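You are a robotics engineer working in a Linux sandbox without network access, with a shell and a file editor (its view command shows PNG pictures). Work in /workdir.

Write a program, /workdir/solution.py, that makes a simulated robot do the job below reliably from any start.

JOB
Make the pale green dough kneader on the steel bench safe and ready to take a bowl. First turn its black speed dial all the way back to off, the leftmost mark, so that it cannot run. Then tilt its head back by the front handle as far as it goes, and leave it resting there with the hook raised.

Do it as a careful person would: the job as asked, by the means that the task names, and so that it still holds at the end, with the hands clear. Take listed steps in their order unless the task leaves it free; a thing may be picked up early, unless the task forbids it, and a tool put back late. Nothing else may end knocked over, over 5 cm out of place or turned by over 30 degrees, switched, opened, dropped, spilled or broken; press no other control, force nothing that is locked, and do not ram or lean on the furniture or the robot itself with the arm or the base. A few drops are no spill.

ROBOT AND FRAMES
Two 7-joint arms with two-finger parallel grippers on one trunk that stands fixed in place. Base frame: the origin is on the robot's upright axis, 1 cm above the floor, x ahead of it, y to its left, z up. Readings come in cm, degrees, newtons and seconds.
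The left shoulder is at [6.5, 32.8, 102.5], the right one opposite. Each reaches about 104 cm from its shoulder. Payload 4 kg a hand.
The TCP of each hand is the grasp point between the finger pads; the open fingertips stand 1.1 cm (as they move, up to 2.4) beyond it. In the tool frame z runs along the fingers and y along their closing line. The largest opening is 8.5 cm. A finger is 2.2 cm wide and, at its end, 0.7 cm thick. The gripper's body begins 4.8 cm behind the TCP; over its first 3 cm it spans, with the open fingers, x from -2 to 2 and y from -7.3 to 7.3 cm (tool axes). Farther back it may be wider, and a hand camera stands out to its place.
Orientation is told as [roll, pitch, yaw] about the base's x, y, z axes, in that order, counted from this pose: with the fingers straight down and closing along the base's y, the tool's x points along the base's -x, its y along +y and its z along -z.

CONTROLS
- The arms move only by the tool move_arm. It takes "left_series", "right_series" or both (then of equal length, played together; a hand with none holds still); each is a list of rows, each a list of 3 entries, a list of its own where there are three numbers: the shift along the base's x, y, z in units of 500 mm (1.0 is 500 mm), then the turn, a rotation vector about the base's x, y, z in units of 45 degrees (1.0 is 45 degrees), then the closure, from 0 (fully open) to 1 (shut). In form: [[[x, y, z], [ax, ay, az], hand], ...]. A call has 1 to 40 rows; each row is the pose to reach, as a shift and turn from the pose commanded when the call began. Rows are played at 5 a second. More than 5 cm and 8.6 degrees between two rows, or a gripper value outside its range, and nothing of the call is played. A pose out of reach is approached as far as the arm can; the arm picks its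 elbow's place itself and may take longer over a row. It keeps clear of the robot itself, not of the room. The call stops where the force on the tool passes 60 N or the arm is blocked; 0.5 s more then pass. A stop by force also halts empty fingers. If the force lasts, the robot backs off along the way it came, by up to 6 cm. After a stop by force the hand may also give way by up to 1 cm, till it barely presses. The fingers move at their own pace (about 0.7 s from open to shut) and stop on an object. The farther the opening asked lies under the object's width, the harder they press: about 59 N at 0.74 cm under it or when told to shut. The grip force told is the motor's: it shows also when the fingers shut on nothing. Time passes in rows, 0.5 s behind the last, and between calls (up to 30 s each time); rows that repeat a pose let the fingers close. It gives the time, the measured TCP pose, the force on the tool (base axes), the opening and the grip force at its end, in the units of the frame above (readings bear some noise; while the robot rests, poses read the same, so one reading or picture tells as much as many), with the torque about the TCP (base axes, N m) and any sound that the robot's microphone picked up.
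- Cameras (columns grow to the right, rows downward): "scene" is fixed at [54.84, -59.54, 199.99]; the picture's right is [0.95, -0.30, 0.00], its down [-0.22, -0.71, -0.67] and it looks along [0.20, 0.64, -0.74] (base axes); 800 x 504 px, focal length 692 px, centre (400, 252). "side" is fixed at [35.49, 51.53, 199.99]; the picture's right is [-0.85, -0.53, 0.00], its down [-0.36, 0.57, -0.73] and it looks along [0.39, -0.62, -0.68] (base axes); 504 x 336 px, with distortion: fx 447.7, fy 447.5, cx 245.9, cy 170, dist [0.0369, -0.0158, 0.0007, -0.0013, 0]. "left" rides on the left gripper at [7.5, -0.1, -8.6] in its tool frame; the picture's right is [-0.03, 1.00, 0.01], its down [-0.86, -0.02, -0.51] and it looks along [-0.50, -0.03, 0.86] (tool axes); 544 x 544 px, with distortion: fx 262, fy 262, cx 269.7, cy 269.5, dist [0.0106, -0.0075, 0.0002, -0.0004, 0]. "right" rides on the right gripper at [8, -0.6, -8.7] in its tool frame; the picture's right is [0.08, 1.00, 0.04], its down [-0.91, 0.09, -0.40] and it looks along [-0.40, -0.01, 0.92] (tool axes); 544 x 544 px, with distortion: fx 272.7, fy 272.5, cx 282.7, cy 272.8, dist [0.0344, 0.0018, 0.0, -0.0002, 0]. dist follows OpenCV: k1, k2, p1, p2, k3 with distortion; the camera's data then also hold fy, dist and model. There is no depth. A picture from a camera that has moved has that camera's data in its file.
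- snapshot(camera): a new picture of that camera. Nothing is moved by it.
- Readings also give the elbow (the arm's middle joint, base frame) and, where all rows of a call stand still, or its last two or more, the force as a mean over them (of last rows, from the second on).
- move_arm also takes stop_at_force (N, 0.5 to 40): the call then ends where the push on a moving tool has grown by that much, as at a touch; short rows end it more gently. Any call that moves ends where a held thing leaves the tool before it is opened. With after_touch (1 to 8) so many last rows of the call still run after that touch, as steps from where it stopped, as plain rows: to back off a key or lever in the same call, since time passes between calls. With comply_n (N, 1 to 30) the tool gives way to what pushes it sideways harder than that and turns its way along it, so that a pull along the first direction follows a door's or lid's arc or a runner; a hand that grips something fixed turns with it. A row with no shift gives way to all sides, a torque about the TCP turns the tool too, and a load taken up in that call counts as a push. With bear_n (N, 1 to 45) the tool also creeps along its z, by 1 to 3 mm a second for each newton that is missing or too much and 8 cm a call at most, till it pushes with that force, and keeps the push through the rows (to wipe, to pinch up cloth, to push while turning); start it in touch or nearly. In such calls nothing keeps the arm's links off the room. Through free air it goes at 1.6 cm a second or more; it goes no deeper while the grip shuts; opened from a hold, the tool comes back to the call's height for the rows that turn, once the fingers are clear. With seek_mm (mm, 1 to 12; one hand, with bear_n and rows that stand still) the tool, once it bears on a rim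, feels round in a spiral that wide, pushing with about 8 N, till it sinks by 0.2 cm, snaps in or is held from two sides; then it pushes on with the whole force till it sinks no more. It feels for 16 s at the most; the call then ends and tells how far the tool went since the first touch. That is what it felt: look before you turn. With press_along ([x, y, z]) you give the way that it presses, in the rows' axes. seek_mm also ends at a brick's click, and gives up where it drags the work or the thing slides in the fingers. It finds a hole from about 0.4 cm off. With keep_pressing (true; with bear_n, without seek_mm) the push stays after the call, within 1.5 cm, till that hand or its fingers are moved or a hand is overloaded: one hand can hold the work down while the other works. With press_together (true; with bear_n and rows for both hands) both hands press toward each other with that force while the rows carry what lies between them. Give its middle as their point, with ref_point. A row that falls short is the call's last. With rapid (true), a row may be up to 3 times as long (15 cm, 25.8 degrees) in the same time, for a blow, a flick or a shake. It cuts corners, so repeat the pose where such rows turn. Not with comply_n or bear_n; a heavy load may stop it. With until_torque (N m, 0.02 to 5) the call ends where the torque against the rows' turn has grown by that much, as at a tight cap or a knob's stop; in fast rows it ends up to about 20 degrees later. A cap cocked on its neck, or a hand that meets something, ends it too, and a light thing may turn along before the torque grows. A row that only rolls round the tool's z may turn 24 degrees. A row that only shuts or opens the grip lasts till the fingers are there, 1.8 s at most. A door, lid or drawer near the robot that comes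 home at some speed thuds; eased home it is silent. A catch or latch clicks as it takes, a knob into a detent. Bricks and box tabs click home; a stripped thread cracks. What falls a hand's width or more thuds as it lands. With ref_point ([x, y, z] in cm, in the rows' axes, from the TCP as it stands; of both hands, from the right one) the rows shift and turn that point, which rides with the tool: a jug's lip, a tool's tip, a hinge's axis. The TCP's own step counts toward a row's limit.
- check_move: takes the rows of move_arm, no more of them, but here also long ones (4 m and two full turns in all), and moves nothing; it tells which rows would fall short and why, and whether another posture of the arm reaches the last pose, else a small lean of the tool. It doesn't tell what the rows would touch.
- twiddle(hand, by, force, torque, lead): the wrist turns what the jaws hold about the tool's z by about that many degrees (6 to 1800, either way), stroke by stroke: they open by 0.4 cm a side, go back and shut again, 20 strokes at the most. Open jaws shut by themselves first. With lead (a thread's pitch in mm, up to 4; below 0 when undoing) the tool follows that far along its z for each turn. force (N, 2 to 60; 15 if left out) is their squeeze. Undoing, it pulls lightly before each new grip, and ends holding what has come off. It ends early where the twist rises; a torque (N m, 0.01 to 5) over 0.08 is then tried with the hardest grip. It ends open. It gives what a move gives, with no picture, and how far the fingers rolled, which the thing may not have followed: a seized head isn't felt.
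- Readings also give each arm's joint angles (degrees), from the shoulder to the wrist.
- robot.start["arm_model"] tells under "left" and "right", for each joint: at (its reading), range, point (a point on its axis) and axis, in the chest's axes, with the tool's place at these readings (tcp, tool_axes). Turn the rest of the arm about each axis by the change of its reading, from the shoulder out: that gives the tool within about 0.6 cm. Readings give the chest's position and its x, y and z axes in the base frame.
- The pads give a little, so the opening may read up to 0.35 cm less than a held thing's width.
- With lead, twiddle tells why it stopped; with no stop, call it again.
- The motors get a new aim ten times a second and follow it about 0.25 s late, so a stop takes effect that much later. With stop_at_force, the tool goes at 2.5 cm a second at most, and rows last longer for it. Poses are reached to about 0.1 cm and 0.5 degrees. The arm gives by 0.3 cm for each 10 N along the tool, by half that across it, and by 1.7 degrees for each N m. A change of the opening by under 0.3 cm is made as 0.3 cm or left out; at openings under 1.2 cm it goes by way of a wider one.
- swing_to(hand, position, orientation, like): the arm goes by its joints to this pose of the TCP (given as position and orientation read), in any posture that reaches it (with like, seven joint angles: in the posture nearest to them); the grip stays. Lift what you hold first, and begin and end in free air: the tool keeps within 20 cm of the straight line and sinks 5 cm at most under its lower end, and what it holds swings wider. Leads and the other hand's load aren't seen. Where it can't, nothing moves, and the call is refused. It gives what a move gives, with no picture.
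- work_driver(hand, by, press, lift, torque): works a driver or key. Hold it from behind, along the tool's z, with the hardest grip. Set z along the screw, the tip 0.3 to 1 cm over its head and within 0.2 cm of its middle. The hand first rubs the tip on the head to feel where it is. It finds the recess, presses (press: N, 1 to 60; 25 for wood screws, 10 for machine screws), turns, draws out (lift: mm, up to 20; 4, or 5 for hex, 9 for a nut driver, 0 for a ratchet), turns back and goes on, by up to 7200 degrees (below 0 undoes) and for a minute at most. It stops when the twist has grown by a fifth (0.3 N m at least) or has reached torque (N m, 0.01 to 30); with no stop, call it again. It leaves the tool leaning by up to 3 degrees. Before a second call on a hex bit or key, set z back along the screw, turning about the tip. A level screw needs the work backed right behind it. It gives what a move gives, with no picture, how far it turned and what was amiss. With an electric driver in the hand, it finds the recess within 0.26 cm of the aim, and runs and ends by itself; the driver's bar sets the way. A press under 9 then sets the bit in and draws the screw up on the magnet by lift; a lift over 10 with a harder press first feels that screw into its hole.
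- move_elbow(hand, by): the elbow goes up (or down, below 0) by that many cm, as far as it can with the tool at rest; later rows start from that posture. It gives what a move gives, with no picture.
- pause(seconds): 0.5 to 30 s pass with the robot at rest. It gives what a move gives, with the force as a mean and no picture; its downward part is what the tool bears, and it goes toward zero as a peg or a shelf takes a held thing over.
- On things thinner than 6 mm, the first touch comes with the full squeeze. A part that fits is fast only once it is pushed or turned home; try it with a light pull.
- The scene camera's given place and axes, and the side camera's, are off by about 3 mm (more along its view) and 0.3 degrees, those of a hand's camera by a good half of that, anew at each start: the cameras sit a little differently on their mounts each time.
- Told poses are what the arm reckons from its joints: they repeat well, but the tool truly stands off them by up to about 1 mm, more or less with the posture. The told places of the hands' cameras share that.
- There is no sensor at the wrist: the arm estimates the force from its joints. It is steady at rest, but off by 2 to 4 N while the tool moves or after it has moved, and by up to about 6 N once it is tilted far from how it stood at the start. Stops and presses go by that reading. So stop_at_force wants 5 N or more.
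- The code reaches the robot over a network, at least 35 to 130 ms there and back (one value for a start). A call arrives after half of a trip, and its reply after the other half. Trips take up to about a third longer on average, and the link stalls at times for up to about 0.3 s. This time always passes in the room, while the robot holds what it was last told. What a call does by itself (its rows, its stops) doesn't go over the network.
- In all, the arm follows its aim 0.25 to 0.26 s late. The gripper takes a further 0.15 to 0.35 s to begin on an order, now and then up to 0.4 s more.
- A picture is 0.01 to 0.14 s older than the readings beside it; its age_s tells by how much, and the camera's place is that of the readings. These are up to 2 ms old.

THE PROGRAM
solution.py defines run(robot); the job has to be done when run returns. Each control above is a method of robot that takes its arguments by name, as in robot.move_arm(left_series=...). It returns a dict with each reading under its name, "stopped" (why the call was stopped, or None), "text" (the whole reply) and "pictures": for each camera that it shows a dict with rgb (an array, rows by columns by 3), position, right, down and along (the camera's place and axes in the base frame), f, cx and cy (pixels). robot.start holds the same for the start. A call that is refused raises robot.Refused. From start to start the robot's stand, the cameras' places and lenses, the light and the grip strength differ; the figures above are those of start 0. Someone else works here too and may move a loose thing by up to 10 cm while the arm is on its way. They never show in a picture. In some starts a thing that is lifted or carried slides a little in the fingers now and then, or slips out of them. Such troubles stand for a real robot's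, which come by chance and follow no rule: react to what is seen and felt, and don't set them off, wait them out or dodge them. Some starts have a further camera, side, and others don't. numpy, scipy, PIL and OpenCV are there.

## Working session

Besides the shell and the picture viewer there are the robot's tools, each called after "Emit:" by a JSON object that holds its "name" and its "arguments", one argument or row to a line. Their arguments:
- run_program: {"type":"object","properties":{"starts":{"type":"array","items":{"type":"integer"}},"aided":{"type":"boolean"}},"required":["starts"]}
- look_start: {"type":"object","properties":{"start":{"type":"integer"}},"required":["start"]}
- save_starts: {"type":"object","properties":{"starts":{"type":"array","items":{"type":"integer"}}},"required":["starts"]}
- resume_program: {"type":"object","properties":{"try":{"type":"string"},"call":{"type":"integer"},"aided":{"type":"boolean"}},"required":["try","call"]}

Start 0 reads:
clock: 0.0
left_position: [37.35, 33.54, 112.91]
left_orientation: [-0.1, -0.1, -0.1]
left_force: [0.0, 0.0, 0.0]
left_wrist_torque: [0.0, 0.0, 0.0]
left_grip_width: 8.53
left_finger_force: 0.1
left_joint angles: [109.0, -33.3, 66.4, 92.9, 30.8, 100.1, 139.5]
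left_elbow: [14.2, 54.09, 137.99]
right_position: [37.35, -33.55, 112.93]
right_orientation: [0.0, 0.0, 0.0]
right_force: [0.0, 0.0, 0.0]
right_wrist_torque: [0.0, 0.0, 0.0]
right_grip_width: 8.53
right_finger_force: 0.0
right_joint angles: [116.8, -42.0, 60.0, 92.7, 37.4, 107.4, 128.2]
right_elbow: [19.3, -57.38, 134.08]
chest position: [0.02, 0.01, 102.48]
chest axes: [[1.0, 0.0, 0.0], [0.0, 1.0, 0.0], [0.0, 0.0, 1.0]]
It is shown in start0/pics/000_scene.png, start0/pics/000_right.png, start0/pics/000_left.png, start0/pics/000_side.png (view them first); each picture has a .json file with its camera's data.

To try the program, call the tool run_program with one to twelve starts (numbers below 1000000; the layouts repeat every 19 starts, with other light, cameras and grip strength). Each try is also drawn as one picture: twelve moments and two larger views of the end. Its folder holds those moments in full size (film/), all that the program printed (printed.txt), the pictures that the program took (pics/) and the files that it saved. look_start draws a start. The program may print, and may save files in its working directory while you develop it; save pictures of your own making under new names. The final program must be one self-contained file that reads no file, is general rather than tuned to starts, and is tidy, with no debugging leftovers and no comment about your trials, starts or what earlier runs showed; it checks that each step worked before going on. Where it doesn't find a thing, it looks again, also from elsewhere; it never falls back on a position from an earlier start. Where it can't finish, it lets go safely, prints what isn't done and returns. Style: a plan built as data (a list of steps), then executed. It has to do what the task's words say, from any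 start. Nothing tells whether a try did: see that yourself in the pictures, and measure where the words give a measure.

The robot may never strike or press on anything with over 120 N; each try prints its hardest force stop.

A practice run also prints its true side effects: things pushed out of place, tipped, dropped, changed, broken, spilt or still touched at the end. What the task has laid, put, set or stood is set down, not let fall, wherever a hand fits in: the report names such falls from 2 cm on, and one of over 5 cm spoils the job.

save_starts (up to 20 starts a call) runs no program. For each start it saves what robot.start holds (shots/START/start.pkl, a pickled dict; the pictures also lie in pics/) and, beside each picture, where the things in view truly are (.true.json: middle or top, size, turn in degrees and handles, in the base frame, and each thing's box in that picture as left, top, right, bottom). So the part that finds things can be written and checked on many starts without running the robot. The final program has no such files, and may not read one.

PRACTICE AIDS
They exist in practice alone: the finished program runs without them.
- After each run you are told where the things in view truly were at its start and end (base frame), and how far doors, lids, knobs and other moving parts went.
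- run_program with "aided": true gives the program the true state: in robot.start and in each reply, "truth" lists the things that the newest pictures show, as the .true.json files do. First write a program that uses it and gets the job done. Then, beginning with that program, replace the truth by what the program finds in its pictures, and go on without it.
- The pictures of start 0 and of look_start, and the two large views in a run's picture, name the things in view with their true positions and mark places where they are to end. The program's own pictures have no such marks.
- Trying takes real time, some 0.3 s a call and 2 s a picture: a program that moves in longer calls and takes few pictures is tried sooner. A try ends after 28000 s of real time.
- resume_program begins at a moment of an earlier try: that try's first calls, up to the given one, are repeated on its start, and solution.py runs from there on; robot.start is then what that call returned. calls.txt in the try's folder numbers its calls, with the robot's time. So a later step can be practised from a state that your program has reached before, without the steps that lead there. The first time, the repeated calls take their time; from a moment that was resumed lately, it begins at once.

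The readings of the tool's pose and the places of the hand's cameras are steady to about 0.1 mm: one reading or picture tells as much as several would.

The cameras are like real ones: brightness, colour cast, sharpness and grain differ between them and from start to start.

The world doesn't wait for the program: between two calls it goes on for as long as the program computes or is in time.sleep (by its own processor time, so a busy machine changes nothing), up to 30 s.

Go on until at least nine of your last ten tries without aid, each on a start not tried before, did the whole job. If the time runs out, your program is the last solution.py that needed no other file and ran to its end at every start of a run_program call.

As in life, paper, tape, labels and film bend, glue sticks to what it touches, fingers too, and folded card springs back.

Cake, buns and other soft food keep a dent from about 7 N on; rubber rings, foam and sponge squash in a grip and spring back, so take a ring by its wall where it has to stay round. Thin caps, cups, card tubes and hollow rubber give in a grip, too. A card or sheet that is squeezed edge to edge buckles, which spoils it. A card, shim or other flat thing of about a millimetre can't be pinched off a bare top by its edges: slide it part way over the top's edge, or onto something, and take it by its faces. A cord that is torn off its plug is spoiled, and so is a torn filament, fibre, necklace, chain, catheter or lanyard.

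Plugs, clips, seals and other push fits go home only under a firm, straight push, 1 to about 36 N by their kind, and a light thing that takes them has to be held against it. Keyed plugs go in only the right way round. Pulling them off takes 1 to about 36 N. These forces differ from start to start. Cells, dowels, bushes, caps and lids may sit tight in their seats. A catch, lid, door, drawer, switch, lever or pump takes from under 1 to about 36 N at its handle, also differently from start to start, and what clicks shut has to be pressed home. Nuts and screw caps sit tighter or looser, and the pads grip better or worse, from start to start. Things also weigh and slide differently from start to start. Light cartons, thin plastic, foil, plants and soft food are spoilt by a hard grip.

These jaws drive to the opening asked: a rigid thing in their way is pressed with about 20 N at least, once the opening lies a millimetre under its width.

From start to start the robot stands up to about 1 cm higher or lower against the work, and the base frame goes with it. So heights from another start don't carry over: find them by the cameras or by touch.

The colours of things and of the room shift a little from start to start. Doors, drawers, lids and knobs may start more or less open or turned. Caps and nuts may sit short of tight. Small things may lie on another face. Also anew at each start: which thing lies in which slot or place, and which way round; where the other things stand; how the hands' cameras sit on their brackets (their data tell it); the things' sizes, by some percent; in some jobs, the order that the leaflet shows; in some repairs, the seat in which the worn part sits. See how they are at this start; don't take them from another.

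```bash
cd /workdir; ls -laR . | head -50; cat start0/pics/*.json
```

```text
.:
total 16
drwxr-xr-x  4 agent agent 4096 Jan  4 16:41 .
drwxr-xr-x 22 root  root  4096 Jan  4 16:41 ..
drwxr-xr-x  2 agent agent 4096 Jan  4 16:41 pics
drwxr-xr-x  3 agent agent 4096 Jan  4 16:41 start0

./pics:
total 8
drwxr-xr-x 2 agent agent 4096 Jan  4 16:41 .
drwxr-xr-x 4 agent agent 4096 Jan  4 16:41 ..

./start0:
total 12
drwxr-xr-x 3 agent agent 4096 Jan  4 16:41 .
drwxr-xr-x 4 agent agent 4096 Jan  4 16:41 ..
drwxr-xr-x 2 agent agent 4096 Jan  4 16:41 pics

./start0/pics:
total 1392
drwxr-xr-x 2 agent agent   4096 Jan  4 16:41 .
drwxr-xr-x 3 agent agent   4096 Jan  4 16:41 ..
-rw-r--r-- 1 agent agent    277 Jan  1  1970 000_left.json
-rw-r--r-- 1 agent agent 281883 Jan  1  1970 000_left.png
-rw-r--r-- 1 agent agent    271 Jan  1  1970 000_right.json
-rw-r--r-- 1 agent agent 365713 Jan  1  1970 000_right.png
-rw-r--r-- 1 agent agent    197 Jan  1  1970 000_scene.json
-rw-r--r-- 1 agent agent 484427 Jan  1  1970 000_scene.png
-rw-r--r-- 1 agent agent    276 Jan  1  1970 000_side.json
-rw-r--r-- 1 agent agent 260583 Jan  1  1970 000_side.png
{"position": [29.83, 33.43, 121.49], "right": [0.0316, 0.9993, -0.0169], "down": [0.8618, -0.0187, 0.5069], "along": [0.5062, -0.0305, -0.8619], "f": 262.0, "cx": 269.7, "cy": 269.5, "fy": 262.0, "dist": [0.0106, -0.0075, 0.0002, -0.0004, 0], "model": "radial", "age_s": 0.121}{"position": [29.38, -34.2, 121.65], "right": [-0.0849, 0.9955, -0.043], "down": [0.9112, 0.095, 0.4009], "along": [0.4033, -0.0052, -0.9151], "f": 272.7, "cx": 282.7, "cy": 272.8, "fy": 272.5, "dist": [0.0344, 0.0018, 0.0, -0.0002, 0], "model": "radial", "age_s": 0.112}{"position": [54.84, -59.54, 199.99], "right": [0.9541, -0.2996, 0.0], "down": [-0.2228, -0.7096, -0.6685],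 "along": [0.2003, 0.6378, -0.7437], "f": 692.4, "cx": 400.0, "cy": 252.0, "age_s": 0.119}{"position": [35.49, 51.53, 199.99], "right": [-0.8456, -0.5338, 0.0], "down": [-0.3622, 0.5737, -0.7347], "along": [0.3922, -0.6212, -0.6784], "f": 447.7, "cx": 245.9, "cy": 170.0, "fy": 447.5, "dist": [0.0369, -0.0158, 0.0007, -0.0013, 0], "model": "radial", "age_s": 0.112}
```

View /workdir/start0/pics/000_scene.png

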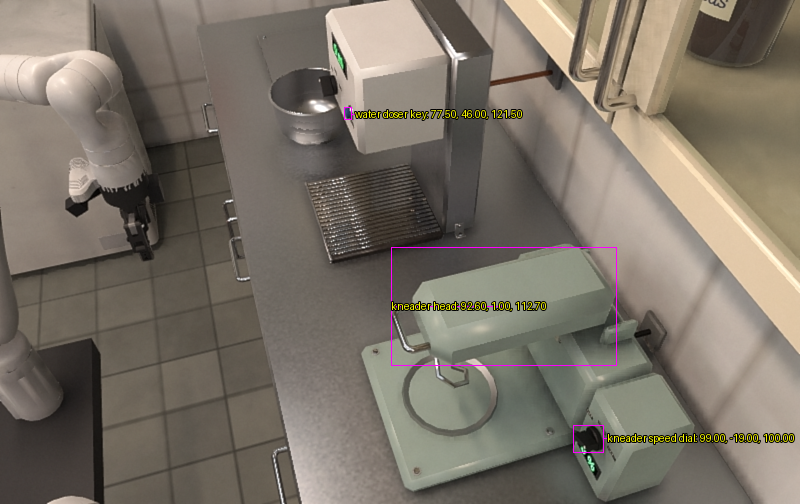

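View /workdir/start0/pics/000_right.png

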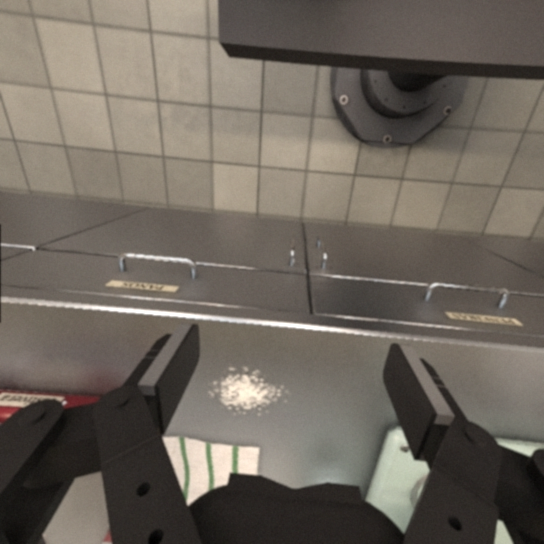

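View /workdir/start0/pics/000_left.png

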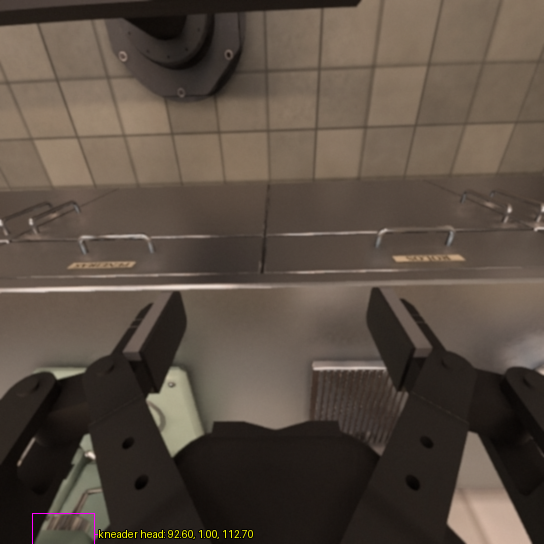

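View /workdir/start0/pics/000_side.png

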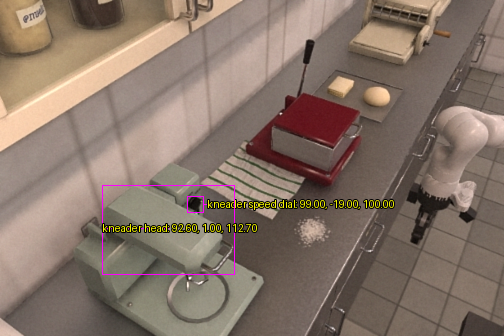

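Emit:
{"name": "save_starts", "arguments": {
  "starts": [0,1,2,3,4,5,6,7,8,9,10,11,12,13,14,15,16,17,18,19]
}}

```text
shots/0: start.pkl, pics/000_scene.true.json, pics/000_right.true.json, pics/000_left.true.json, pics/000_side.true.json
shots/1: start.pkl, pics/000_scene.true.json, pics/000_right.true.json, pics/000_left.true.json, pics/000_side.true.json
shots/2: start.pkl, pics/000_scene.true.json, pics/000_right.true.json, pics/000_left.true.json, pics/000_side.true.json
shots/3: start.pkl, pics/000_scene.true.json, pics/000_right.true.json, pics/000_left.true.json, pics/000_side.true.json
shots/4: start.pkl, pics/000_scene.true.json, pics/000_right.true.json, pics/000_left.true.json, pics/000_side.true.json
shots/5: start.pkl, pics/000_scene.true.json, pics/000_right.true.json, pics/000_left.true.json, pics/000_side.true.json
shots/6: start.pkl, pics/000_scene.true.json, pics/000_right.true.json, pics/000_left.true.json, pics/000_side.true.json
shots/7: start.pkl, pics/000_scene.true.json, pics/000_right.true.json, pics/000_left.true.json, pics/000_side.true.json
shots/8: start.pkl, pics/000_scene.true.json, pics/000_right.true.json, pics/000_left.true.json, pics/000_side.true.json
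shots/9: start.pkl, pics/000_scene.true.json, pics/000_right.true.json, pics/000_left.true.json, pics/000_side.true.json
shots/10: start.pkl, pics/000_scene.true.json, pics/000_right.true.json, pics/000_left.true.json, pics/000_side.true.json
shots/11: start.pkl, pics/000_scene.true.json, pics/000_right.true.json, pics/000_left.true.json, pics/000_side.true.json
shots/12: start.pkl, pics/000_scene.true.json, pics/000_right.true.json, pics/000_left.true.json, pics/000_side.true.json
shots/13: start.pkl, pics/000_scene.true.json, pics/000_right.true.json, pics/000_left.true.json, pics/000_side.true.json
shots/14: start.pkl, pics/000_scene.true.json, pics/000_right.true.json, pics/000_left.true.json, pics/000_side.true.json
shots/15: start.pkl, pics/000_scene.true.json, pics/000_right.true.json, pics/000_left.true.json, pics/000_side.true.json
shots/16: start.pkl, pics/000_scene.true.json, pics/000_right.true.json, pics/000_left.true.json, pics/000_side.true.json
shots/17: start.pkl, pics/000_scene.true.json, pics/000_right.true.json, pics/000_left.true.json, pics/000_side.true.json
shots/18: start.pkl, pics/000_scene.true.json, pics/000_right.true.json, pics/000_left.true.json, pics/000_side.true.json
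shots/19: start.pkl, pics/000_scene.true.json, pics/000_right.true.json, pics/000_left.true.json, pics/000_side.true.json
```

```bash
cd /workdir; ls shots/0 shots/0/pics; cat shots/0/pics/000_scene.true.json; echo; cat shots/0/pics/000_side.true.json; python3 -c "
import pickle
s=pickle.load(open('shots/0/start.pkl','rb'))
for k,v in s.items():
    if k=='pictures':
        for c,p in v.items(): print(c,{a:(b if a!='rgb' else b.shape) for a,b in p.items()})
    else: print(k,repr(v))
"; nproc; python3 -c "import cv2,scipy,numpy,sys;print(cv2.__version__,scipy.__version__,numpy.__version__,sys.version)"; pip list 2>/dev/null
```

```text
shots/0:
pics
start.pkl

shots/0/pics:
000_left.json
000_left.png
000_left.true.json
000_right.json
000_right.png
000_right.true.json
000_scene.json
000_scene.png
000_scene.true.json
000_side.json
000_side.png
000_side.true.json
{"time_s": 0.0, "things": [{"name": "kneader speed dial", "centre": [99.0, -19.0, 100.0], "handles": [[98.0, -19.0, 100.0]], "moves": "turns", "axis": [1.0, 0.0, 0.0], "pivot": [100.3, -19.0, 100.0], "now": 120.0, "shut_open": [0.0, 120.0], "box": [573, 425, 603, 452]}, {"name": "kneader head", "centre": [92.6, 1.0, 112.7], "handles": [[73.8, 1.0, 113.0]], "moves": "turns", "axis": [0.0, 1.0, 0.0], "pivot": [108.3, 1.0, 108.5], "now": -0.0, "shut_open": [0.0, 55.0], "box": [391, 247, 616, 365]}, {"name": "water doser key", "centre": [77.5, 46.0, 121.5], "handles": [[77.1, 46.0, 121.5]], "moves": "slides", "axis": [1.0, 0.0, 0.0], "now": -0.0, "shut_open": [0.0, 0.4], "box": [344, 107, 351, 119]}]}
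{"time_s": 0.0, "things": [{"name": "kneader speed dial", "centre": [99.0, -19.0, 100.0], "handles": [[98.0, -19.0, 100.0]], "moves": "turns", "axis": [1.0, 0.0, 0.0], "pivot": [100.3, -19.0, 100.0], "now": 120.0, "shut_open": [0.0, 120.0], "box": [187, 196, 203, 212]}, {"name": "kneader head", "centre": [92.6, 1.0, 112.7], "handles": [[73.8, 1.0, 113.0]], "moves": "turns", "axis": [0.0, 1.0, 0.0], "pivot": [108.3, 1.0, 108.5], "now": -0.0, "shut_open": [0.0, 55.0], "box": [102, 185, 234, 274]}, {"name": "water doser key", "centre": [77.5, 46.0, 121.5], "handles": [[77.1, 46.0, 121.5]], "moves": "slides", "axis": [1.0, 0.0, 0.0], "now": -0.0, "shut_open": [0.0, 0.4]}]}stopped None
text 'clock: 0.0\nleft_position: [37.35, 33.54, 112.91]\nleft_orientation: [-0.1, -0.1, -0.1]\nleft_force: [0.0, 0.0, 0.0]\nleft_wrist_torque: [0.0, 0.0, 0.0]\nleft_grip_width: 8.53\nleft_finger_force: 0.1\nleft_joint angles: [109.0, -33.3, 66.4, 92.9, 30.8, 100.1, 139.5]\nleft_elbow: [14.2, 54.09, 137.99]\nright_position: [37.35, -33.55, 112.93]\nright_orientation: [0.0, 0.0, 0.0]\nright_force: [0.0, 0.0, 0.0]\nright_wrist_torque: [0.0, 0.0, 0.0]\nright_grip_width: 8.53\nright_finger_force: 0.0\nright_joint angles: [116.8, -42.0, 60.0, 92.7, 37.4, 107.4, 128.2]\nright_elbow: [19.3, -57.38, 134.08]\nchest position: [0.02, 0.01, 102.48]\nchest axes: [[1.0, 0.0, 0.0], [0.0, 1.0, 0.0], [0.0, 0.0, 1.0]]'
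clock 0.0
left_position [37.35, 33.54, 112.91]
left_orientation [-0.1, -0.1, -0.1]
left_force [0.0, 0.0, 0.0]
left_wrist_torque [0.0, 0.0, 0.0]
left_grip_width 8.53
left_finger_force 0.1
left_joint angles [109.0, -33.3, 66.4, 92.9, 30.8, 100.1, 139.5]
left_elbow [14.2, 54.09, 137.99]
right_position [37.35, -33.55, 112.93]
right_orientation [0.0, 0.0, 0.0]
right_force [0.0, 0.0, 0.0]
right_wrist_torque [0.0, 0.0, 0.0]
right_grip_width 8.53
right_finger_force 0.0
right_joint angles [116.8, -42.0, 60.0, 92.7, 37.4, 107.4, 128.2]
right_elbow [19.3, -57.38, 134.08]
chest position [0.02, 0.01, 102.48]
chest axes [[1.0, 0.0, 0.0], [0.0, 1.0, 0.0], [0.0, 0.0, 1.0]]
scene {'position': array([ 54.84, -59.54, 199.99]), 'right': array([ 0.9541, -0.2996,  0.    ]), 'down': array([-0.2228, -0.7096, -0.6685]), 'along': array([ 0.2003,  0.6378, -0.7437]), 'f': 692.4, 'cx': 400.0, 'cy': 252.0, 'age_s': 0.119, 'rgb': (504, 800, 3)}
right {'position': array([ 29.38, -34.2 , 121.65]), 'right': array([-0.0849,  0.9955, -0.043 ]), 'down': array([0.9112, 0.095 , 0.4009]), 'along': array([ 0.4033, -0.0052, -0.9151]), 'f': 272.7, 'cx': 282.7, 'cy': 272.8, 'fy': 272.5, 'dist': array([ 0.0344,  0.0018,  0.    , -0.0002,  0.    ]), 'model': 'radial', 'age_s': 0.112, 'rgb': (544, 544, 3)}
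left {'position': array([ 29.83,  33.43, 121.49]), 'right': array([ 0.0316,  0.9993, -0.0169]), 'down': array([ 0.8618, -0.0187,  0.5069]), 'along': array([ 0.5062, -0.0305, -0.8619]), 'f': 262.0, 'cx': 269.7, 'cy': 269.5, 'fy': 262.0, 'dist': array([ 0.0106, -0.0075,  0.0002, -0.0004,  0.    ]), 'model': 'radial', 'age_s': 0.121, 'rgb': (544, 544, 3)}
side {'position': array([ 35.49,  51.53, 199.99]), 'right': array([-0.8456, -0.5338,  0.    ]), 'down': array([-0.3622,  0.5737, -0.7347]), 'along': array([ 0.3922, -0.6212, -0.6784]), 'f': 447.7, 'cx': 245.9, 'cy': 170.0, 'fy': 447.5, 'dist': array([ 0.0369, -0.0158,  0.0007, -0.0013,  0.    ]), 'model': 'radial', 'age_s': 0.112, 'rgb': (336, 504, 3)}
arm_model {'left': {'at': [109.0, -33.31, 66.4, 92.87, 30.75, 100.15, 139.51], 'range': [[-175.0, 175.0], [-126.0, 126.0], [-175.0, 175.0], [2.0, 145.0], [-175.0, 175.0], [-117.0, 117.0], [-175.0, 175.0]], 'point': [[6.0, 33.0, -12.84], [6.51, 32.82, 0.0], [10.87, 43.54, 17.58], [14.24, 54.09, 35.48], [29.42, 40.37, 39.51], [37.33, 33.58, 41.39], [37.33, 33.55, 24.64]], 'axis': [[0.0, 0.0, -1.0], [0.9455, -0.3256, 0.0], [0.1788, 0.5193, 0.8357], [0.6278, 0.5937, -0.5033], [0.7476, -0.6399, 0.1777], [0.6503, 0.7597, -0.0001], [0.0011, -0.0011, -1.0]], 'slides': [False, False, False, False, False, False, False], 'tcp': [37.35, 33.53, 10.44], 'tool_axes': [[-1.0, 0.0013, -0.0011], [0.0013, 1.0, -0.0011], [0.0011, -0.0011, -1.0]]}, 'right': {'at': [116.84, -42.0, 59.99, 92.73, 37.39, 107.36, 128.18], 'range': [[-175.0, 175.0], [-126.0, 126.0], [-175.0, 175.0], [2.0, 145.0], [-175.0, 175.0], [-117.0, 117.0], [-175.0, 175.0]], 'point': [[6.0, -33.0, -12.84], [6.48, -32.76, 0.0], [13.41, -45.03, 15.63], [19.29, -57.37, 31.64], [31.12, -41.51, 38.24], [37.35, -33.56, 41.4], [37.34,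 -33.54, 24.66]], 'axis': [[0.0, 0.0, 1.0], [-0.8923, -0.4515, 0.0], [-0.3021, 0.5971, -0.7431], [-0.7368, 0.3484, 0.5795], [-0.5898, -0.7502, -0.2989], [-0.7861, 0.6181, 0.0], [-0.0004, -0.0004, 1.0]], 'slides': [False, False, False, False, False, False, False], 'tcp': [37.35, -33.53, 10.45], 'tool_axes': [[-1.0, -0.0001, -0.0004], [-0.0001, 1.0, 0.0004], [0.0004, 0.0004, -1.0]]}}
2
4.12.0 1.16.1 2.3.5 3.13.15 (main, Aug  5 2026, 12:25:43) [GCC 15.3.0]
```

```bash
cd /workdir; mkdir -p dev; cat > dev/mont.py <<'E'
import cv2,numpy as np,sys
def mont(ims,cols,out,scale=1.0):
    ims=[cv2.resize(i,None,fx=scale,fy=scale,interpolation=cv2.INTER_AREA if scale<1 else cv2.INTER_CUBIC) for i in ims]
    h=max(i.shape[0] for i in ims);w=max(i.shape[1] for i in ims)
    rows=(len(ims)+cols-1)//cols
    M=np.zeros((rows*h,cols*w,3),np.uint8)
    for k,i in enumerate(ims):
        M[k//cols*h:k//cols*h+i.shape[0],k%cols*w:k%cols*w+i.shape[1]]=i
    cv2.imwrite(out,M)
if __name__=='__main__':
    for n,r in enumerate([range(0,9),range(9,18)]):
        ims=[]
        for s in r:
            i=cv2.imread(f'shots/{s}/pics/000_scene.png');cv2.putText(i,str(s),(10,40),0,1.2,(0,255,255),2);ims.append(i)
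        mont(ims,3,f'dev/m{n}.png',0.75)
E
python3 dev/mont.py; python3 -c "
import json,pickle
for s in range(20):
    t=json.load(open(f'shots/{s}/pics/000_scene.true.json'))
    st=pickle.load(open(f'shots/{s}/start.pkl','rb'))
    print(s,list(st['pictures']),st['pictures']['scene']['position'],st['left_position'],st['right_position'])
    print('   ',json.dumps(t)[:700])
"
```

```text
0 ['scene', 'right', 'left', 'side'] [ 54.84 -59.54 199.99] [37.35, 33.54, 112.91] [37.35, -33.55, 112.93]
    {"time_s": 0.0, "things": [{"name": "kneader speed dial", "centre": [99.0, -19.0, 100.0], "handles": [[98.0, -19.0, 100.0]], "moves": "turns", "axis": [1.0, 0.0, 0.0], "pivot": [100.3, -19.0, 100.0], "now": 120.0, "shut_open": [0.0, 120.0], "box": [573, 425, 603, 452]}, {"name": "kneader head", "centre": [92.6, 1.0, 112.7], "handles": [[73.8, 1.0, 113.0]], "moves": "turns", "axis": [0.0, 1.0, 0.0], "pivot": [108.3, 1.0, 108.5], "now": -0.0, "shut_open": [0.0, 55.0], "box": [391, 247, 616, 365]}, {"name": "water doser key", "centre": [77.5, 46.0, 121.5], "handles": [[77.1, 46.0, 121.5]], "moves": "slides", "axis": [1.0, 0.0, 0.0], "now": -0.0, "shut_open": [0.0, 0.4], "box": [344, 107, 351, 1
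1 ['scene', 'right', 'left', 'side'] [ 70.62 -74.46 186.31] [37.34, 33.56, 112.92] [37.32, -33.57, 112.92]
    {"time_s": 0.0, "things": [{"name": "kneader speed dial", "centre": [102.0, -5.1, 101.6], "handles": [[101.0, -5.2, 101.6]], "moves": "turns", "axis": [0.99, 0.12, 0.0], "pivot": [103.3, -4.9, 101.6], "now": 120.0, "shut_open": [0.0, 120.0], "box": [576, 373, 598, 393]}, {"name": "kneader head", "centre": [93.3, 14.0, 114.3], "handles": [[74.6, 11.8, 114.6]], "moves": "turns", "axis": [-0.12, 0.99, 0.0], "pivot": [108.9, 15.8, 110.1], "now": -0.0, "shut_open": [0.0, 55.0], "box": [452, 240, 627, 301]}, {"name": "water doser key", "centre": [73.1, 57.0, 123.1], "handles": [[72.7, 56.9, 123.1]], "moves": "slides", "axis": [0.99, 0.12, 0.0], "now": -0.0, "shut_open": [0.0, 0.4]}]}
2 ['scene', 'right', 'left', 'side'] [ 38.09 -88.64 221.9 ] [37.38, 33.53, 112.89] [37.35, -33.56, 112.93]
    {"time_s": 0.0, "things": [{"name": "kneader speed dial", "centre": [100.6, -21.4, 101.7], "handles": [[99.6, -21.4, 101.7]], "moves": "turns", "axis": [1.0, -0.03, 0.0], "pivot": [101.9, -21.5, 101.7], "now": 120.0, "shut_open": [0.0, 120.0], "box": [529, 369, 551, 388]}, {"name": "kneader head", "centre": [94.8, -1.2, 114.4], "handles": [[76.0, -0.7, 114.7]], "moves": "turns", "axis": [0.03, 1.0, 0.0], "pivot": [110.5, -1.7, 110.2], "now": -0.0, "shut_open": [0.0, 55.0], "box": [387, 239, 552, 327]}]}
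3 ['scene', 'right', 'left', 'side'] [ 28.53 -55.   198.19] [37.38, 33.56, 112.9] [37.35, -33.53, 112.92]
    {"time_s": 0.0, "things": [{"name": "kneader speed dial", "centre": [102.2, -20.4, 101.0], "handles": [[101.2, -20.4, 101.0]], "moves": "turns", "axis": [1.0, -0.05, 0.0], "pivot": [103.5, -20.5, 101.0], "now": 120.0, "shut_open": [0.0, 120.0], "box": [552, 378, 581, 402]}, {"name": "kneader head", "centre": [96.8, -0.1, 113.6], "handles": [[78.0, 0.9, 113.9]], "moves": "turns", "axis": [0.05, 1.0, 0.0], "pivot": [112.5, -0.9, 109.4], "now": -0.0, "shut_open": [0.0, 55.0], "box": [368, 233, 548, 362]}]}
4 ['scene', 'right', 'left', 'side'] [ 35.21 -64.37 187.45] [37.42, 33.5, 112.94] [37.35, -33.54, 112.95]
    {"time_s": 0.0, "things": [{"name": "kneader speed dial", "centre": [98.1, -8.8, 100.2], "handles": [[97.1, -8.8, 100.2]], "moves": "turns", "axis": [1.0, 0.07, 0.0], "pivot": [99.4, -8.7, 100.2], "now": 120.0, "shut_open": [0.0, 120.0], "box": [568, 410, 599, 435]}, {"name": "kneader head", "centre": [90.4, 10.7, 112.9], "handles": [[71.6, 9.5, 113.2]], "moves": "turns", "axis": [-0.07, 1.0, 0.0], "pivot": [106.1, 11.8, 108.7], "now": -0.0, "shut_open": [0.0, 55.0], "box": [379, 256, 574, 373]}, {"name": "water doser key", "centre": [72.2, 54.6, 121.7], "handles": [[71.8, 54.6, 121.7]], "moves": "slides", "axis": [1.0, 0.07, 0.0], "now": -0.0, "shut_open": [0.0, 0.4], "box": [289, 177, 297,
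5 ['scene', 'right', 'left', 'side'] [ 64.59 -67.87 194.24] [37.38, 33.56, 112.92] [37.35, -33.54, 112.93]
    {"time_s": 0.0, "things": [{"name": "kneader speed dial", "centre": [100.4, -7.7, 101.6], "handles": [[99.4, -7.8, 101.6]], "moves": "turns", "axis": [1.0, 0.09, 0.0], "pivot": [101.7, -7.5, 101.6], "now": 120.0, "shut_open": [0.0, 120.0], "box": [552, 343, 572, 362]}, {"name": "kneader head", "centre": [92.1, 11.6, 114.3], "handles": [[73.4, 9.9, 114.6]], "moves": "turns", "axis": [-0.09, 1.0, 0.0], "pivot": [107.7, 13.1, 110.1], "now": -0.0, "shut_open": [0.0, 55.0], "box": [434, 218, 597, 281]}]}
6 ['scene', 'right', 'left', 'side'] [ 72.75 -74.83 186.33] [37.36, 33.54, 112.93] [37.32, -33.47, 112.92]
    {"time_s": 0.0, "things": [{"name": "kneader speed dial", "centre": [100.1, -10.7, 101.2], "handles": [[99.1, -10.7, 101.2]], "moves": "turns", "axis": [1.0, 0.04, 0.0], "pivot": [101.4, -10.6, 101.2], "now": 120.0, "shut_open": [0.0, 120.0], "box": [583, 410, 606, 434]}, {"name": "kneader head", "centre": [92.9, 9.1, 113.9], "handles": [[74.2, 8.4, 114.2]], "moves": "turns", "axis": [-0.04, 1.0, 0.0], "pivot": [108.6, 9.7, 109.8], "now": -0.0, "shut_open": [0.0, 55.0], "box": [459, 256, 651, 329]}, {"name": "water doser key", "centre": [76.2, 53.5, 122.8], "handles": [[75.8, 53.5, 122.8]], "moves": "slides", "axis": [1.0, 0.04, 0.0], "now": -0.0, "shut_open": [0.0, 0.4], "box": [480, 136, 4
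7 ['scene', 'right', 'left', 'side'] [ -7.69 -68.55 210.01] [37.39, 33.56, 112.91] [37.29, -33.51, 112.91]
    {"time_s": 0.0, "things": [{"name": "kneader speed dial", "centre": [100.8, -17.9, 100.4], "handles": [[99.8, -17.8, 100.4]], "moves": "turns", "axis": [1.0, -0.04, 0.0], "pivot": [102.1, -17.9, 100.4], "now": 120.0, "shut_open": [0.0, 120.0], "box": [575, 360, 597, 377]}, {"name": "kneader head", "centre": [95.1, 2.4, 113.1], "handles": [[76.4, 3.1, 113.4]], "moves": "turns", "axis": [0.04, 1.0, 0.0], "pivot": [110.8, 1.7, 108.9], "now": -0.0, "shut_open": [0.0, 55.0], "box": [433, 250, 567, 346]}]}
8 ['scene', 'right', 'left', 'side'] [ -14.39 -122.47  219.92] [37.39, 33.52, 112.96] [37.32, -33.53, 112.91]
    {"time_s": 0.0, "things": [{"name": "kneader speed dial", "centre": [95.9, -30.0, 100.4], "handles": [[94.9, -29.8, 100.4]], "moves": "turns", "axis": [0.99, -0.12, 0.0], "pivot": [97.2, -30.1, 100.4], "now": 120.0, "shut_open": [0.0, 120.0], "box": [542, 324, 561, 340]}, {"name": "kneader head", "centre": [91.9, -9.3, 113.1], "handles": [[73.3, -7.1, 113.4]], "moves": "turns", "axis": [0.12, 0.99, 0.0], "pivot": [107.5, -11.2, 108.9], "now": -0.0, "shut_open": [0.0, 55.0], "box": [425, 227, 552, 295]}]}
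9 ['scene', 'right', 'left', 'side'] [ 61.73 -80.99 177.03] [37.36, 33.62, 112.92] [37.35, -33.52, 112.9]
    {"time_s": 0.0, "things": [{"name": "kneader speed dial", "centre": [101.6, -7.7, 100.7], "handles": [[100.6, -7.8, 100.7]], "moves": "turns", "axis": [1.0, 0.03, 0.0], "pivot": [102.9, -7.7, 100.7], "now": 120.0, "shut_open": [0.0, 120.0], "box": [568, 365, 590, 385]}, {"name": "kneader head", "centre": [94.7, 12.1, 113.4], "handles": [[75.9, 11.6, 113.7]], "moves": "turns", "axis": [-0.03, 1.0, 0.0], "pivot": [110.4, 12.5, 109.2], "now": -0.0, "shut_open": [0.0, 55.0], "box": [443, 241, 609, 301]}]}
10 ['scene', 'right', 'left', 'side'] [ 60.18  54.87 205.65] [37.37, 33.54, 112.91] [37.33, -33.58, 112.89]
    {"time_s": 0.0, "things": [{"name": "kneader speed dial", "centre": [102.6, -22.2, 100.0], "handles": [[101.6, -22.1, 100.0]], "moves": "turns", "axis": [1.0, -0.03, 0.0], "pivot": [103.9, -22.2, 100.0], "now": 120.0, "shut_open": [0.0, 120.0], "box": [258, 291, 280, 314]}, {"name": "kneader head", "centre": [96.7, -2.0, 112.7], "handles": [[78.0, -1.5, 113.0]], "moves": "turns", "axis": [0.03, 1.0, 0.0], "pivot": [112.4, -2.4, 108.5], "now": -0.0, "shut_open": [0.0, 55.0], "box": [143, 299, 371, 415]}]}
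11 ['scene', 'right', 'left', 'side'] [ 74.52 -53.25 208.18] [37.42, 33.5, 112.92] [37.34, -33.56, 112.93]
    {"time_s": 0.0, "things": [{"name": "kneader speed dial", "centre": [101.8, -12.0, 101.7], "handles": [[100.8, -12.1, 101.7]], "moves": "turns", "axis": [1.0, 0.07, 0.0], "pivot": [103.1, -11.9, 101.7], "now": 120.0, "shut_open": [0.0, 120.0], "box": [603, 418, 628, 444]}, {"name": "kneader head", "centre": [94.0, 7.5, 114.4], "handles": [[75.3, 6.2, 114.7]], "moves": "turns", "axis": [-0.07, 1.0, 0.0], "pivot": [109.7, 8.6, 110.2], "now": -0.0, "shut_open": [0.0, 55.0], "box": [476, 230, 701, 334]}, {"name": "water doser key", "centre": [75.9, 51.4, 123.2], "handles": [[75.5, 51.3, 123.2]], "moves": "slides", "axis": [1.0, 0.07, 0.0], "now": -0.0, "shut_open": [0.0, 0.4], "box": [522, 39, 5
12 ['scene', 'right', 'left', 'side'] [ 71.44  64.07 204.16] [37.38, 33.55, 112.92] [37.37, -33.61, 112.95]
    {"time_s": 0.0, "things": [{"name": "kneader speed dial", "centre": [102.5, -2.6, 101.4], "handles": [[101.5, -2.7, 101.4]], "moves": "turns", "axis": [0.99, 0.11, 0.0], "pivot": [103.8, -2.5, 101.4], "now": 120.0, "shut_open": [0.0, 120.0], "box": [173, 264, 196, 290]}, {"name": "kneader head", "centre": [93.9, 16.6, 114.1], "handles": [[75.3, 14.5, 114.4]], "moves": "turns", "axis": [-0.11, 0.99, 0.0], "pivot": [109.6, 18.2, 109.9], "now": -0.0, "shut_open": [0.0, 55.0], "box": [119, 276, 345, 406]}]}
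13 ['scene', 'right', 'left', 'side'] [ 49.59 -69.15 198.39] [37.39, 33.52, 112.94] [37.37, -33.55, 112.91]
    {"time_s": 0.0, "things": [{"name": "kneader speed dial", "centre": [98.3, -24.6, 101.6], "handles": [[97.3, -24.5, 101.6]], "moves": "turns", "axis": [0.99, -0.12, 0.0], "pivot": [99.6, -24.8, 101.6], "now": 120.0, "shut_open": [0.0, 120.0], "box": [560, 427, 589, 453]}, {"name": "kneader head", "centre": [94.3, -4.0, 114.3], "handles": [[75.6, -1.8, 114.6]], "moves": "turns", "axis": [0.12, 0.99, 0.0], "pivot": [109.9, -5.9, 110.2], "now": -0.0, "shut_open": [0.0, 55.0], "box": [385, 254, 604, 359]}]}
14 ['scene', 'right', 'left', 'side'] [ 51.19  58.7  200.42] [37.38, 33.52, 112.91] [37.36, -33.53, 112.94]
    {"time_s": 0.0, "things": [{"name": "kneader speed dial", "centre": [98.2, -20.2, 100.6], "handles": [[97.2, -20.1, 100.6]], "moves": "turns", "axis": [1.0, -0.07, 0.0], "pivot": [99.5, -20.3, 100.6], "now": 120.0, "shut_open": [0.0, 120.0], "box": [269, 301, 292, 324]}, {"name": "kneader head", "centre": [93.1, 0.2, 113.3], "handles": [[74.4, 1.4, 113.6]], "moves": "turns", "axis": [0.07, 1.0, 0.0], "pivot": [108.8, -0.9, 109.2], "now": -0.0, "shut_open": [0.0, 55.0], "box": [142, 299, 369, 425]}]}
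15 ['scene', 'right', 'left', 'side'] [ 29.82 -66.48 233.99] [37.41, 33.58, 112.92] [37.33, -33.48, 112.93]
    {"time_s": 0.0, "things": [{"name": "kneader speed dial", "centre": [102.0, -12.4, 101.0], "handles": [[101.0, -12.5, 101.0]], "moves": "turns", "axis": [1.0, 0.07, 0.0], "pivot": [103.3, -12.3, 101.0], "now": 120.0, "shut_open": [0.0, 120.0], "box": [520, 335, 541, 354]}, {"name": "kneader head", "centre": [94.2, 7.1, 113.7], "handles": [[75.5, 5.8, 114.0]], "moves": "turns", "axis": [-0.07, 1.0, 0.0], "pivot": [109.9, 8.2, 109.5], "now": -0.0, "shut_open": [0.0, 55.0], "box": [377, 217, 522, 324]}, {"name": "water doser key", "centre": [76.0, 50.9, 122.5], "handles": [[75.6, 50.9, 122.5]], "moves": "slides", "axis": [1.0, 0.07, 0.0], "now": -0.0, "shut_open": [0.0, 0.4], "box": [283, 155, 
16 ['scene', 'right', 'left', 'side'] [ 80.6  -77.86 179.04] [37.39, 33.56, 112.93] [37.28, -33.59, 112.97]
    {"time_s": 0.0, "things": [{"name": "kneader speed dial", "centre": [103.0, -0.6, 100.8], "handles": [[102.0, -0.7, 100.8]], "moves": "turns", "axis": [0.99, 0.12, 0.0], "pivot": [104.3, -0.4, 100.8], "now": 120.0, "shut_open": [0.0, 120.0], "box": [612, 408, 636, 432]}, {"name": "kneader head", "centre": [94.2, 18.5, 113.5], "handles": [[75.6, 16.3, 113.8]], "moves": "turns", "axis": [-0.12, 0.99, 0.0], "pivot": [109.8, 20.4, 109.3], "now": -0.0, "shut_open": [0.0, 55.0], "box": [484, 258, 676, 329]}]}
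17 ['scene', 'right', 'left', 'side'] [ 10.76 -81.2  218.82] [37.38, 33.56, 112.89] [37.33, -33.52, 112.92]
    {"time_s": 0.0, "things": [{"name": "kneader speed dial", "centre": [97.4, -26.2, 101.3], "handles": [[96.4, -26.1, 101.3]], "moves": "turns", "axis": [0.99, -0.12, 0.0], "pivot": [98.7, -26.4, 101.3], "now": 120.0, "shut_open": [0.0, 120.0], "box": [523, 361, 546, 379]}, {"name": "kneader head", "centre": [93.3, -5.6, 113.9], "handles": [[74.7, -3.5, 114.3]], "moves": "turns", "axis": [0.12, 0.99, 0.0], "pivot": [109.0, -7.5, 109.8], "now": -0.0, "shut_open": [0.0, 55.0], "box": [377, 241, 528, 338]}]}
18 ['scene', 'right', 'left', 'side'] [ 73.8  -82.41 181.35] [37.38, 33.55, 112.92] [37.35, -33.55, 112.91]
    {"time_s": 0.0, "things": [{"name": "kneader speed dial", "centre": [100.4, -19.9, 101.9], "handles": [[99.4, -19.8, 101.9]], "moves": "turns", "axis": [1.0, -0.05, 0.0], "pivot": [101.7, -19.9, 101.9], "now": 120.0, "shut_open": [0.0, 120.0], "box": [593, 440, 617, 466]}, {"name": "kneader head", "centre": [95.0, 0.4, 114.6], "handles": [[76.2, 1.4, 114.9]], "moves": "turns", "axis": [0.05, 1.0, 0.0], "pivot": [110.7, -0.4, 110.4], "now": -0.0, "shut_open": [0.0, 55.0], "box": [464, 271, 669, 354]}]}
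19 ['scene', 'right', 'left', 'side'] [ 62.37 -83.32 226.79] [37.4, 33.54, 112.93] [37.35, -33.54, 112.91]
    {"time_s": 0.0, "things": [{"name": "kneader speed dial", "centre": [99.0, -19.0, 100.0], "handles": [[98.0, -19.0, 100.0]], "moves": "turns", "axis": [1.0, 0.0, 0.0], "pivot": [100.3, -19.0, 100.0], "now": 120.0, "shut_open": [0.0, 120.0], "box": [521, 379, 541, 399]}, {"name": "kneader head", "centre": [92.6, 1.0, 112.7], "handles": [[73.8, 1.0, 113.0]], "moves": "turns", "axis": [0.0, 1.0, 0.0], "pivot": [108.3, 1.0, 108.5], "now": -0.0, "shut_open": [0.0, 55.0], "box": [393, 241, 568, 317]}, {"name": "water doser key", "centre": [77.5, 46.0, 121.5], "handles": [[77.1, 46.0, 121.5]], "moves": "slides", "axis": [1.0, 0.0, 0.0], "now": -0.0, "shut_open": [0.0, 0.4], "box": [386, 108, 391, 1
```

View /workdir/dev/m0.png

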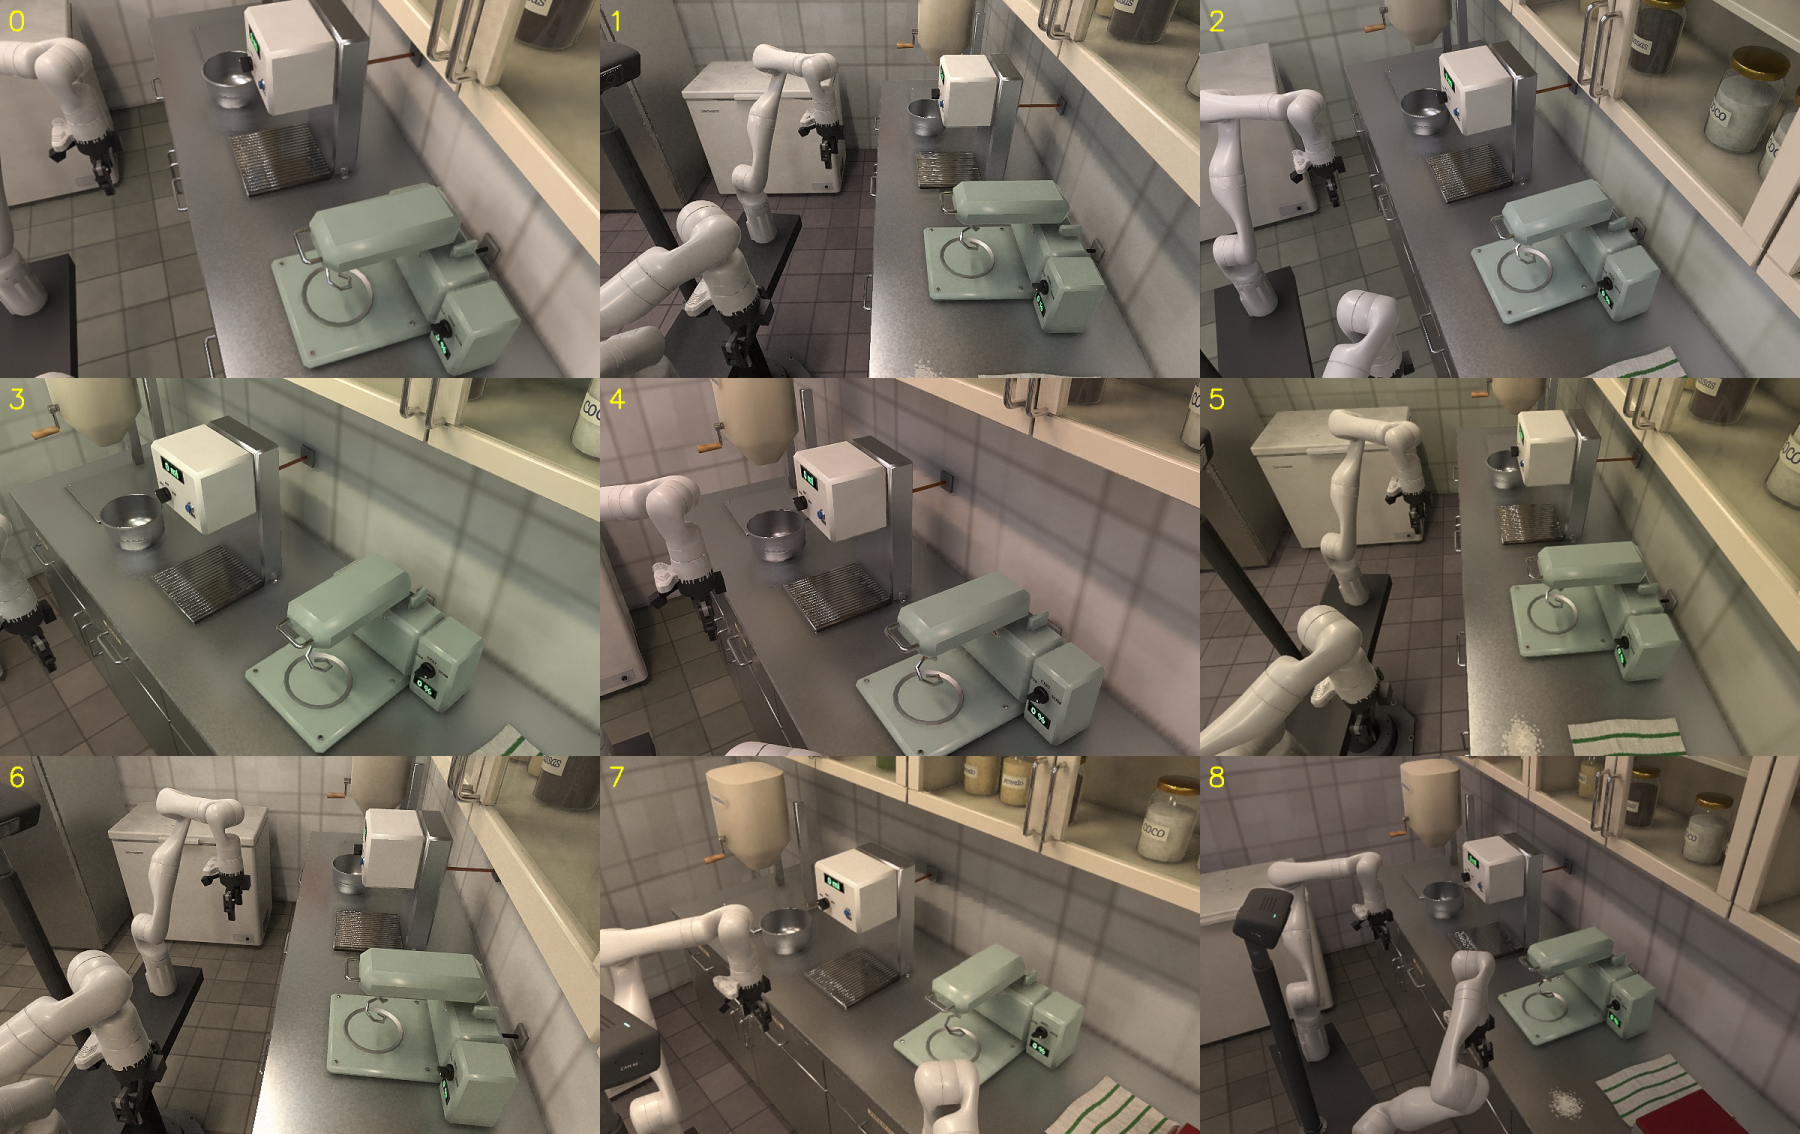

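View /workdir/dev/m1.png

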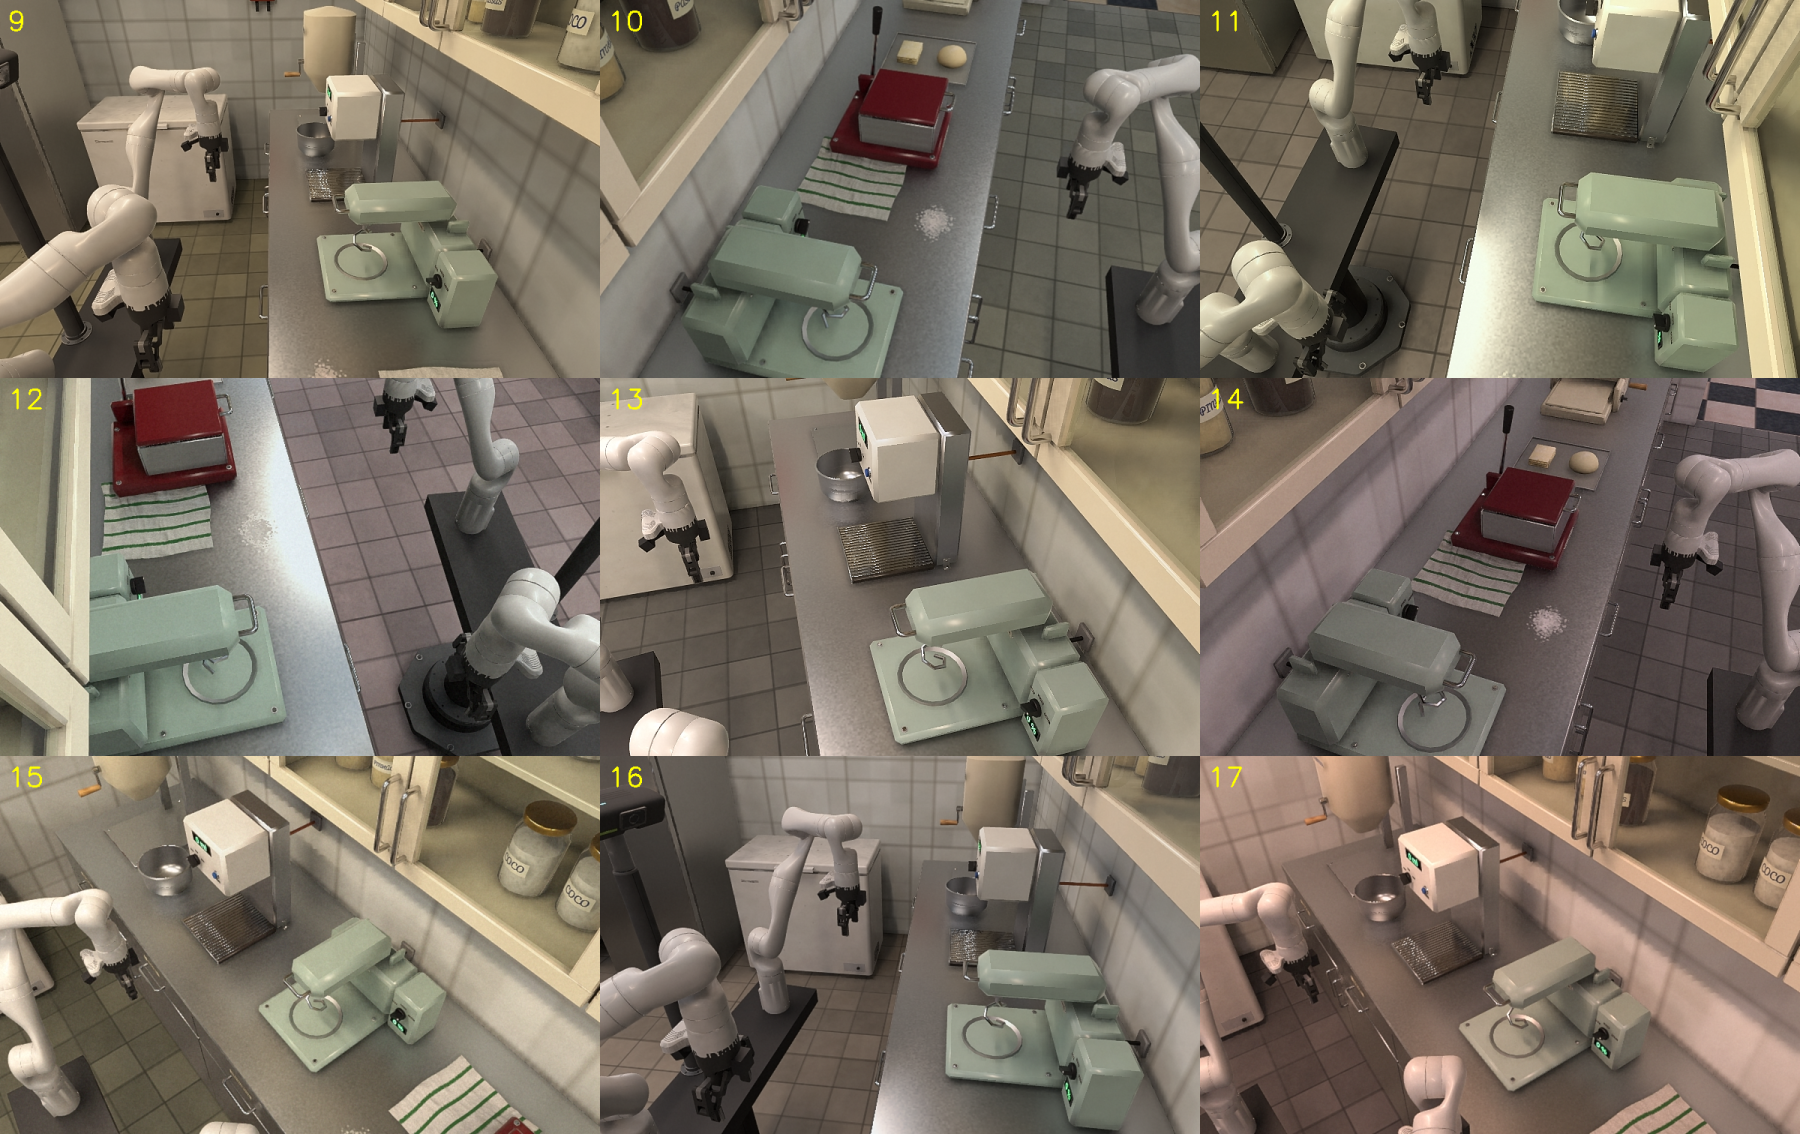

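```bash
cd /workdir; python3 -c "
import cv2
i=cv2.imread('shots/0/pics/000_scene.png')[220:504,340:720];cv2.imwrite('dev/a.png',cv2.resize(i,None,fx=3.5,fy=3.5,interpolation=cv2.INTER_CUBIC))
i=cv2.imread('shots/14/pics/000_scene.png')[230:504,80:440];cv2.imwrite('dev/b.png',cv2.resize(i,None,fx=3.5,fy=3.5,interpolation=cv2.INTER_CUBIC))
"
```

```text
(no output)
```

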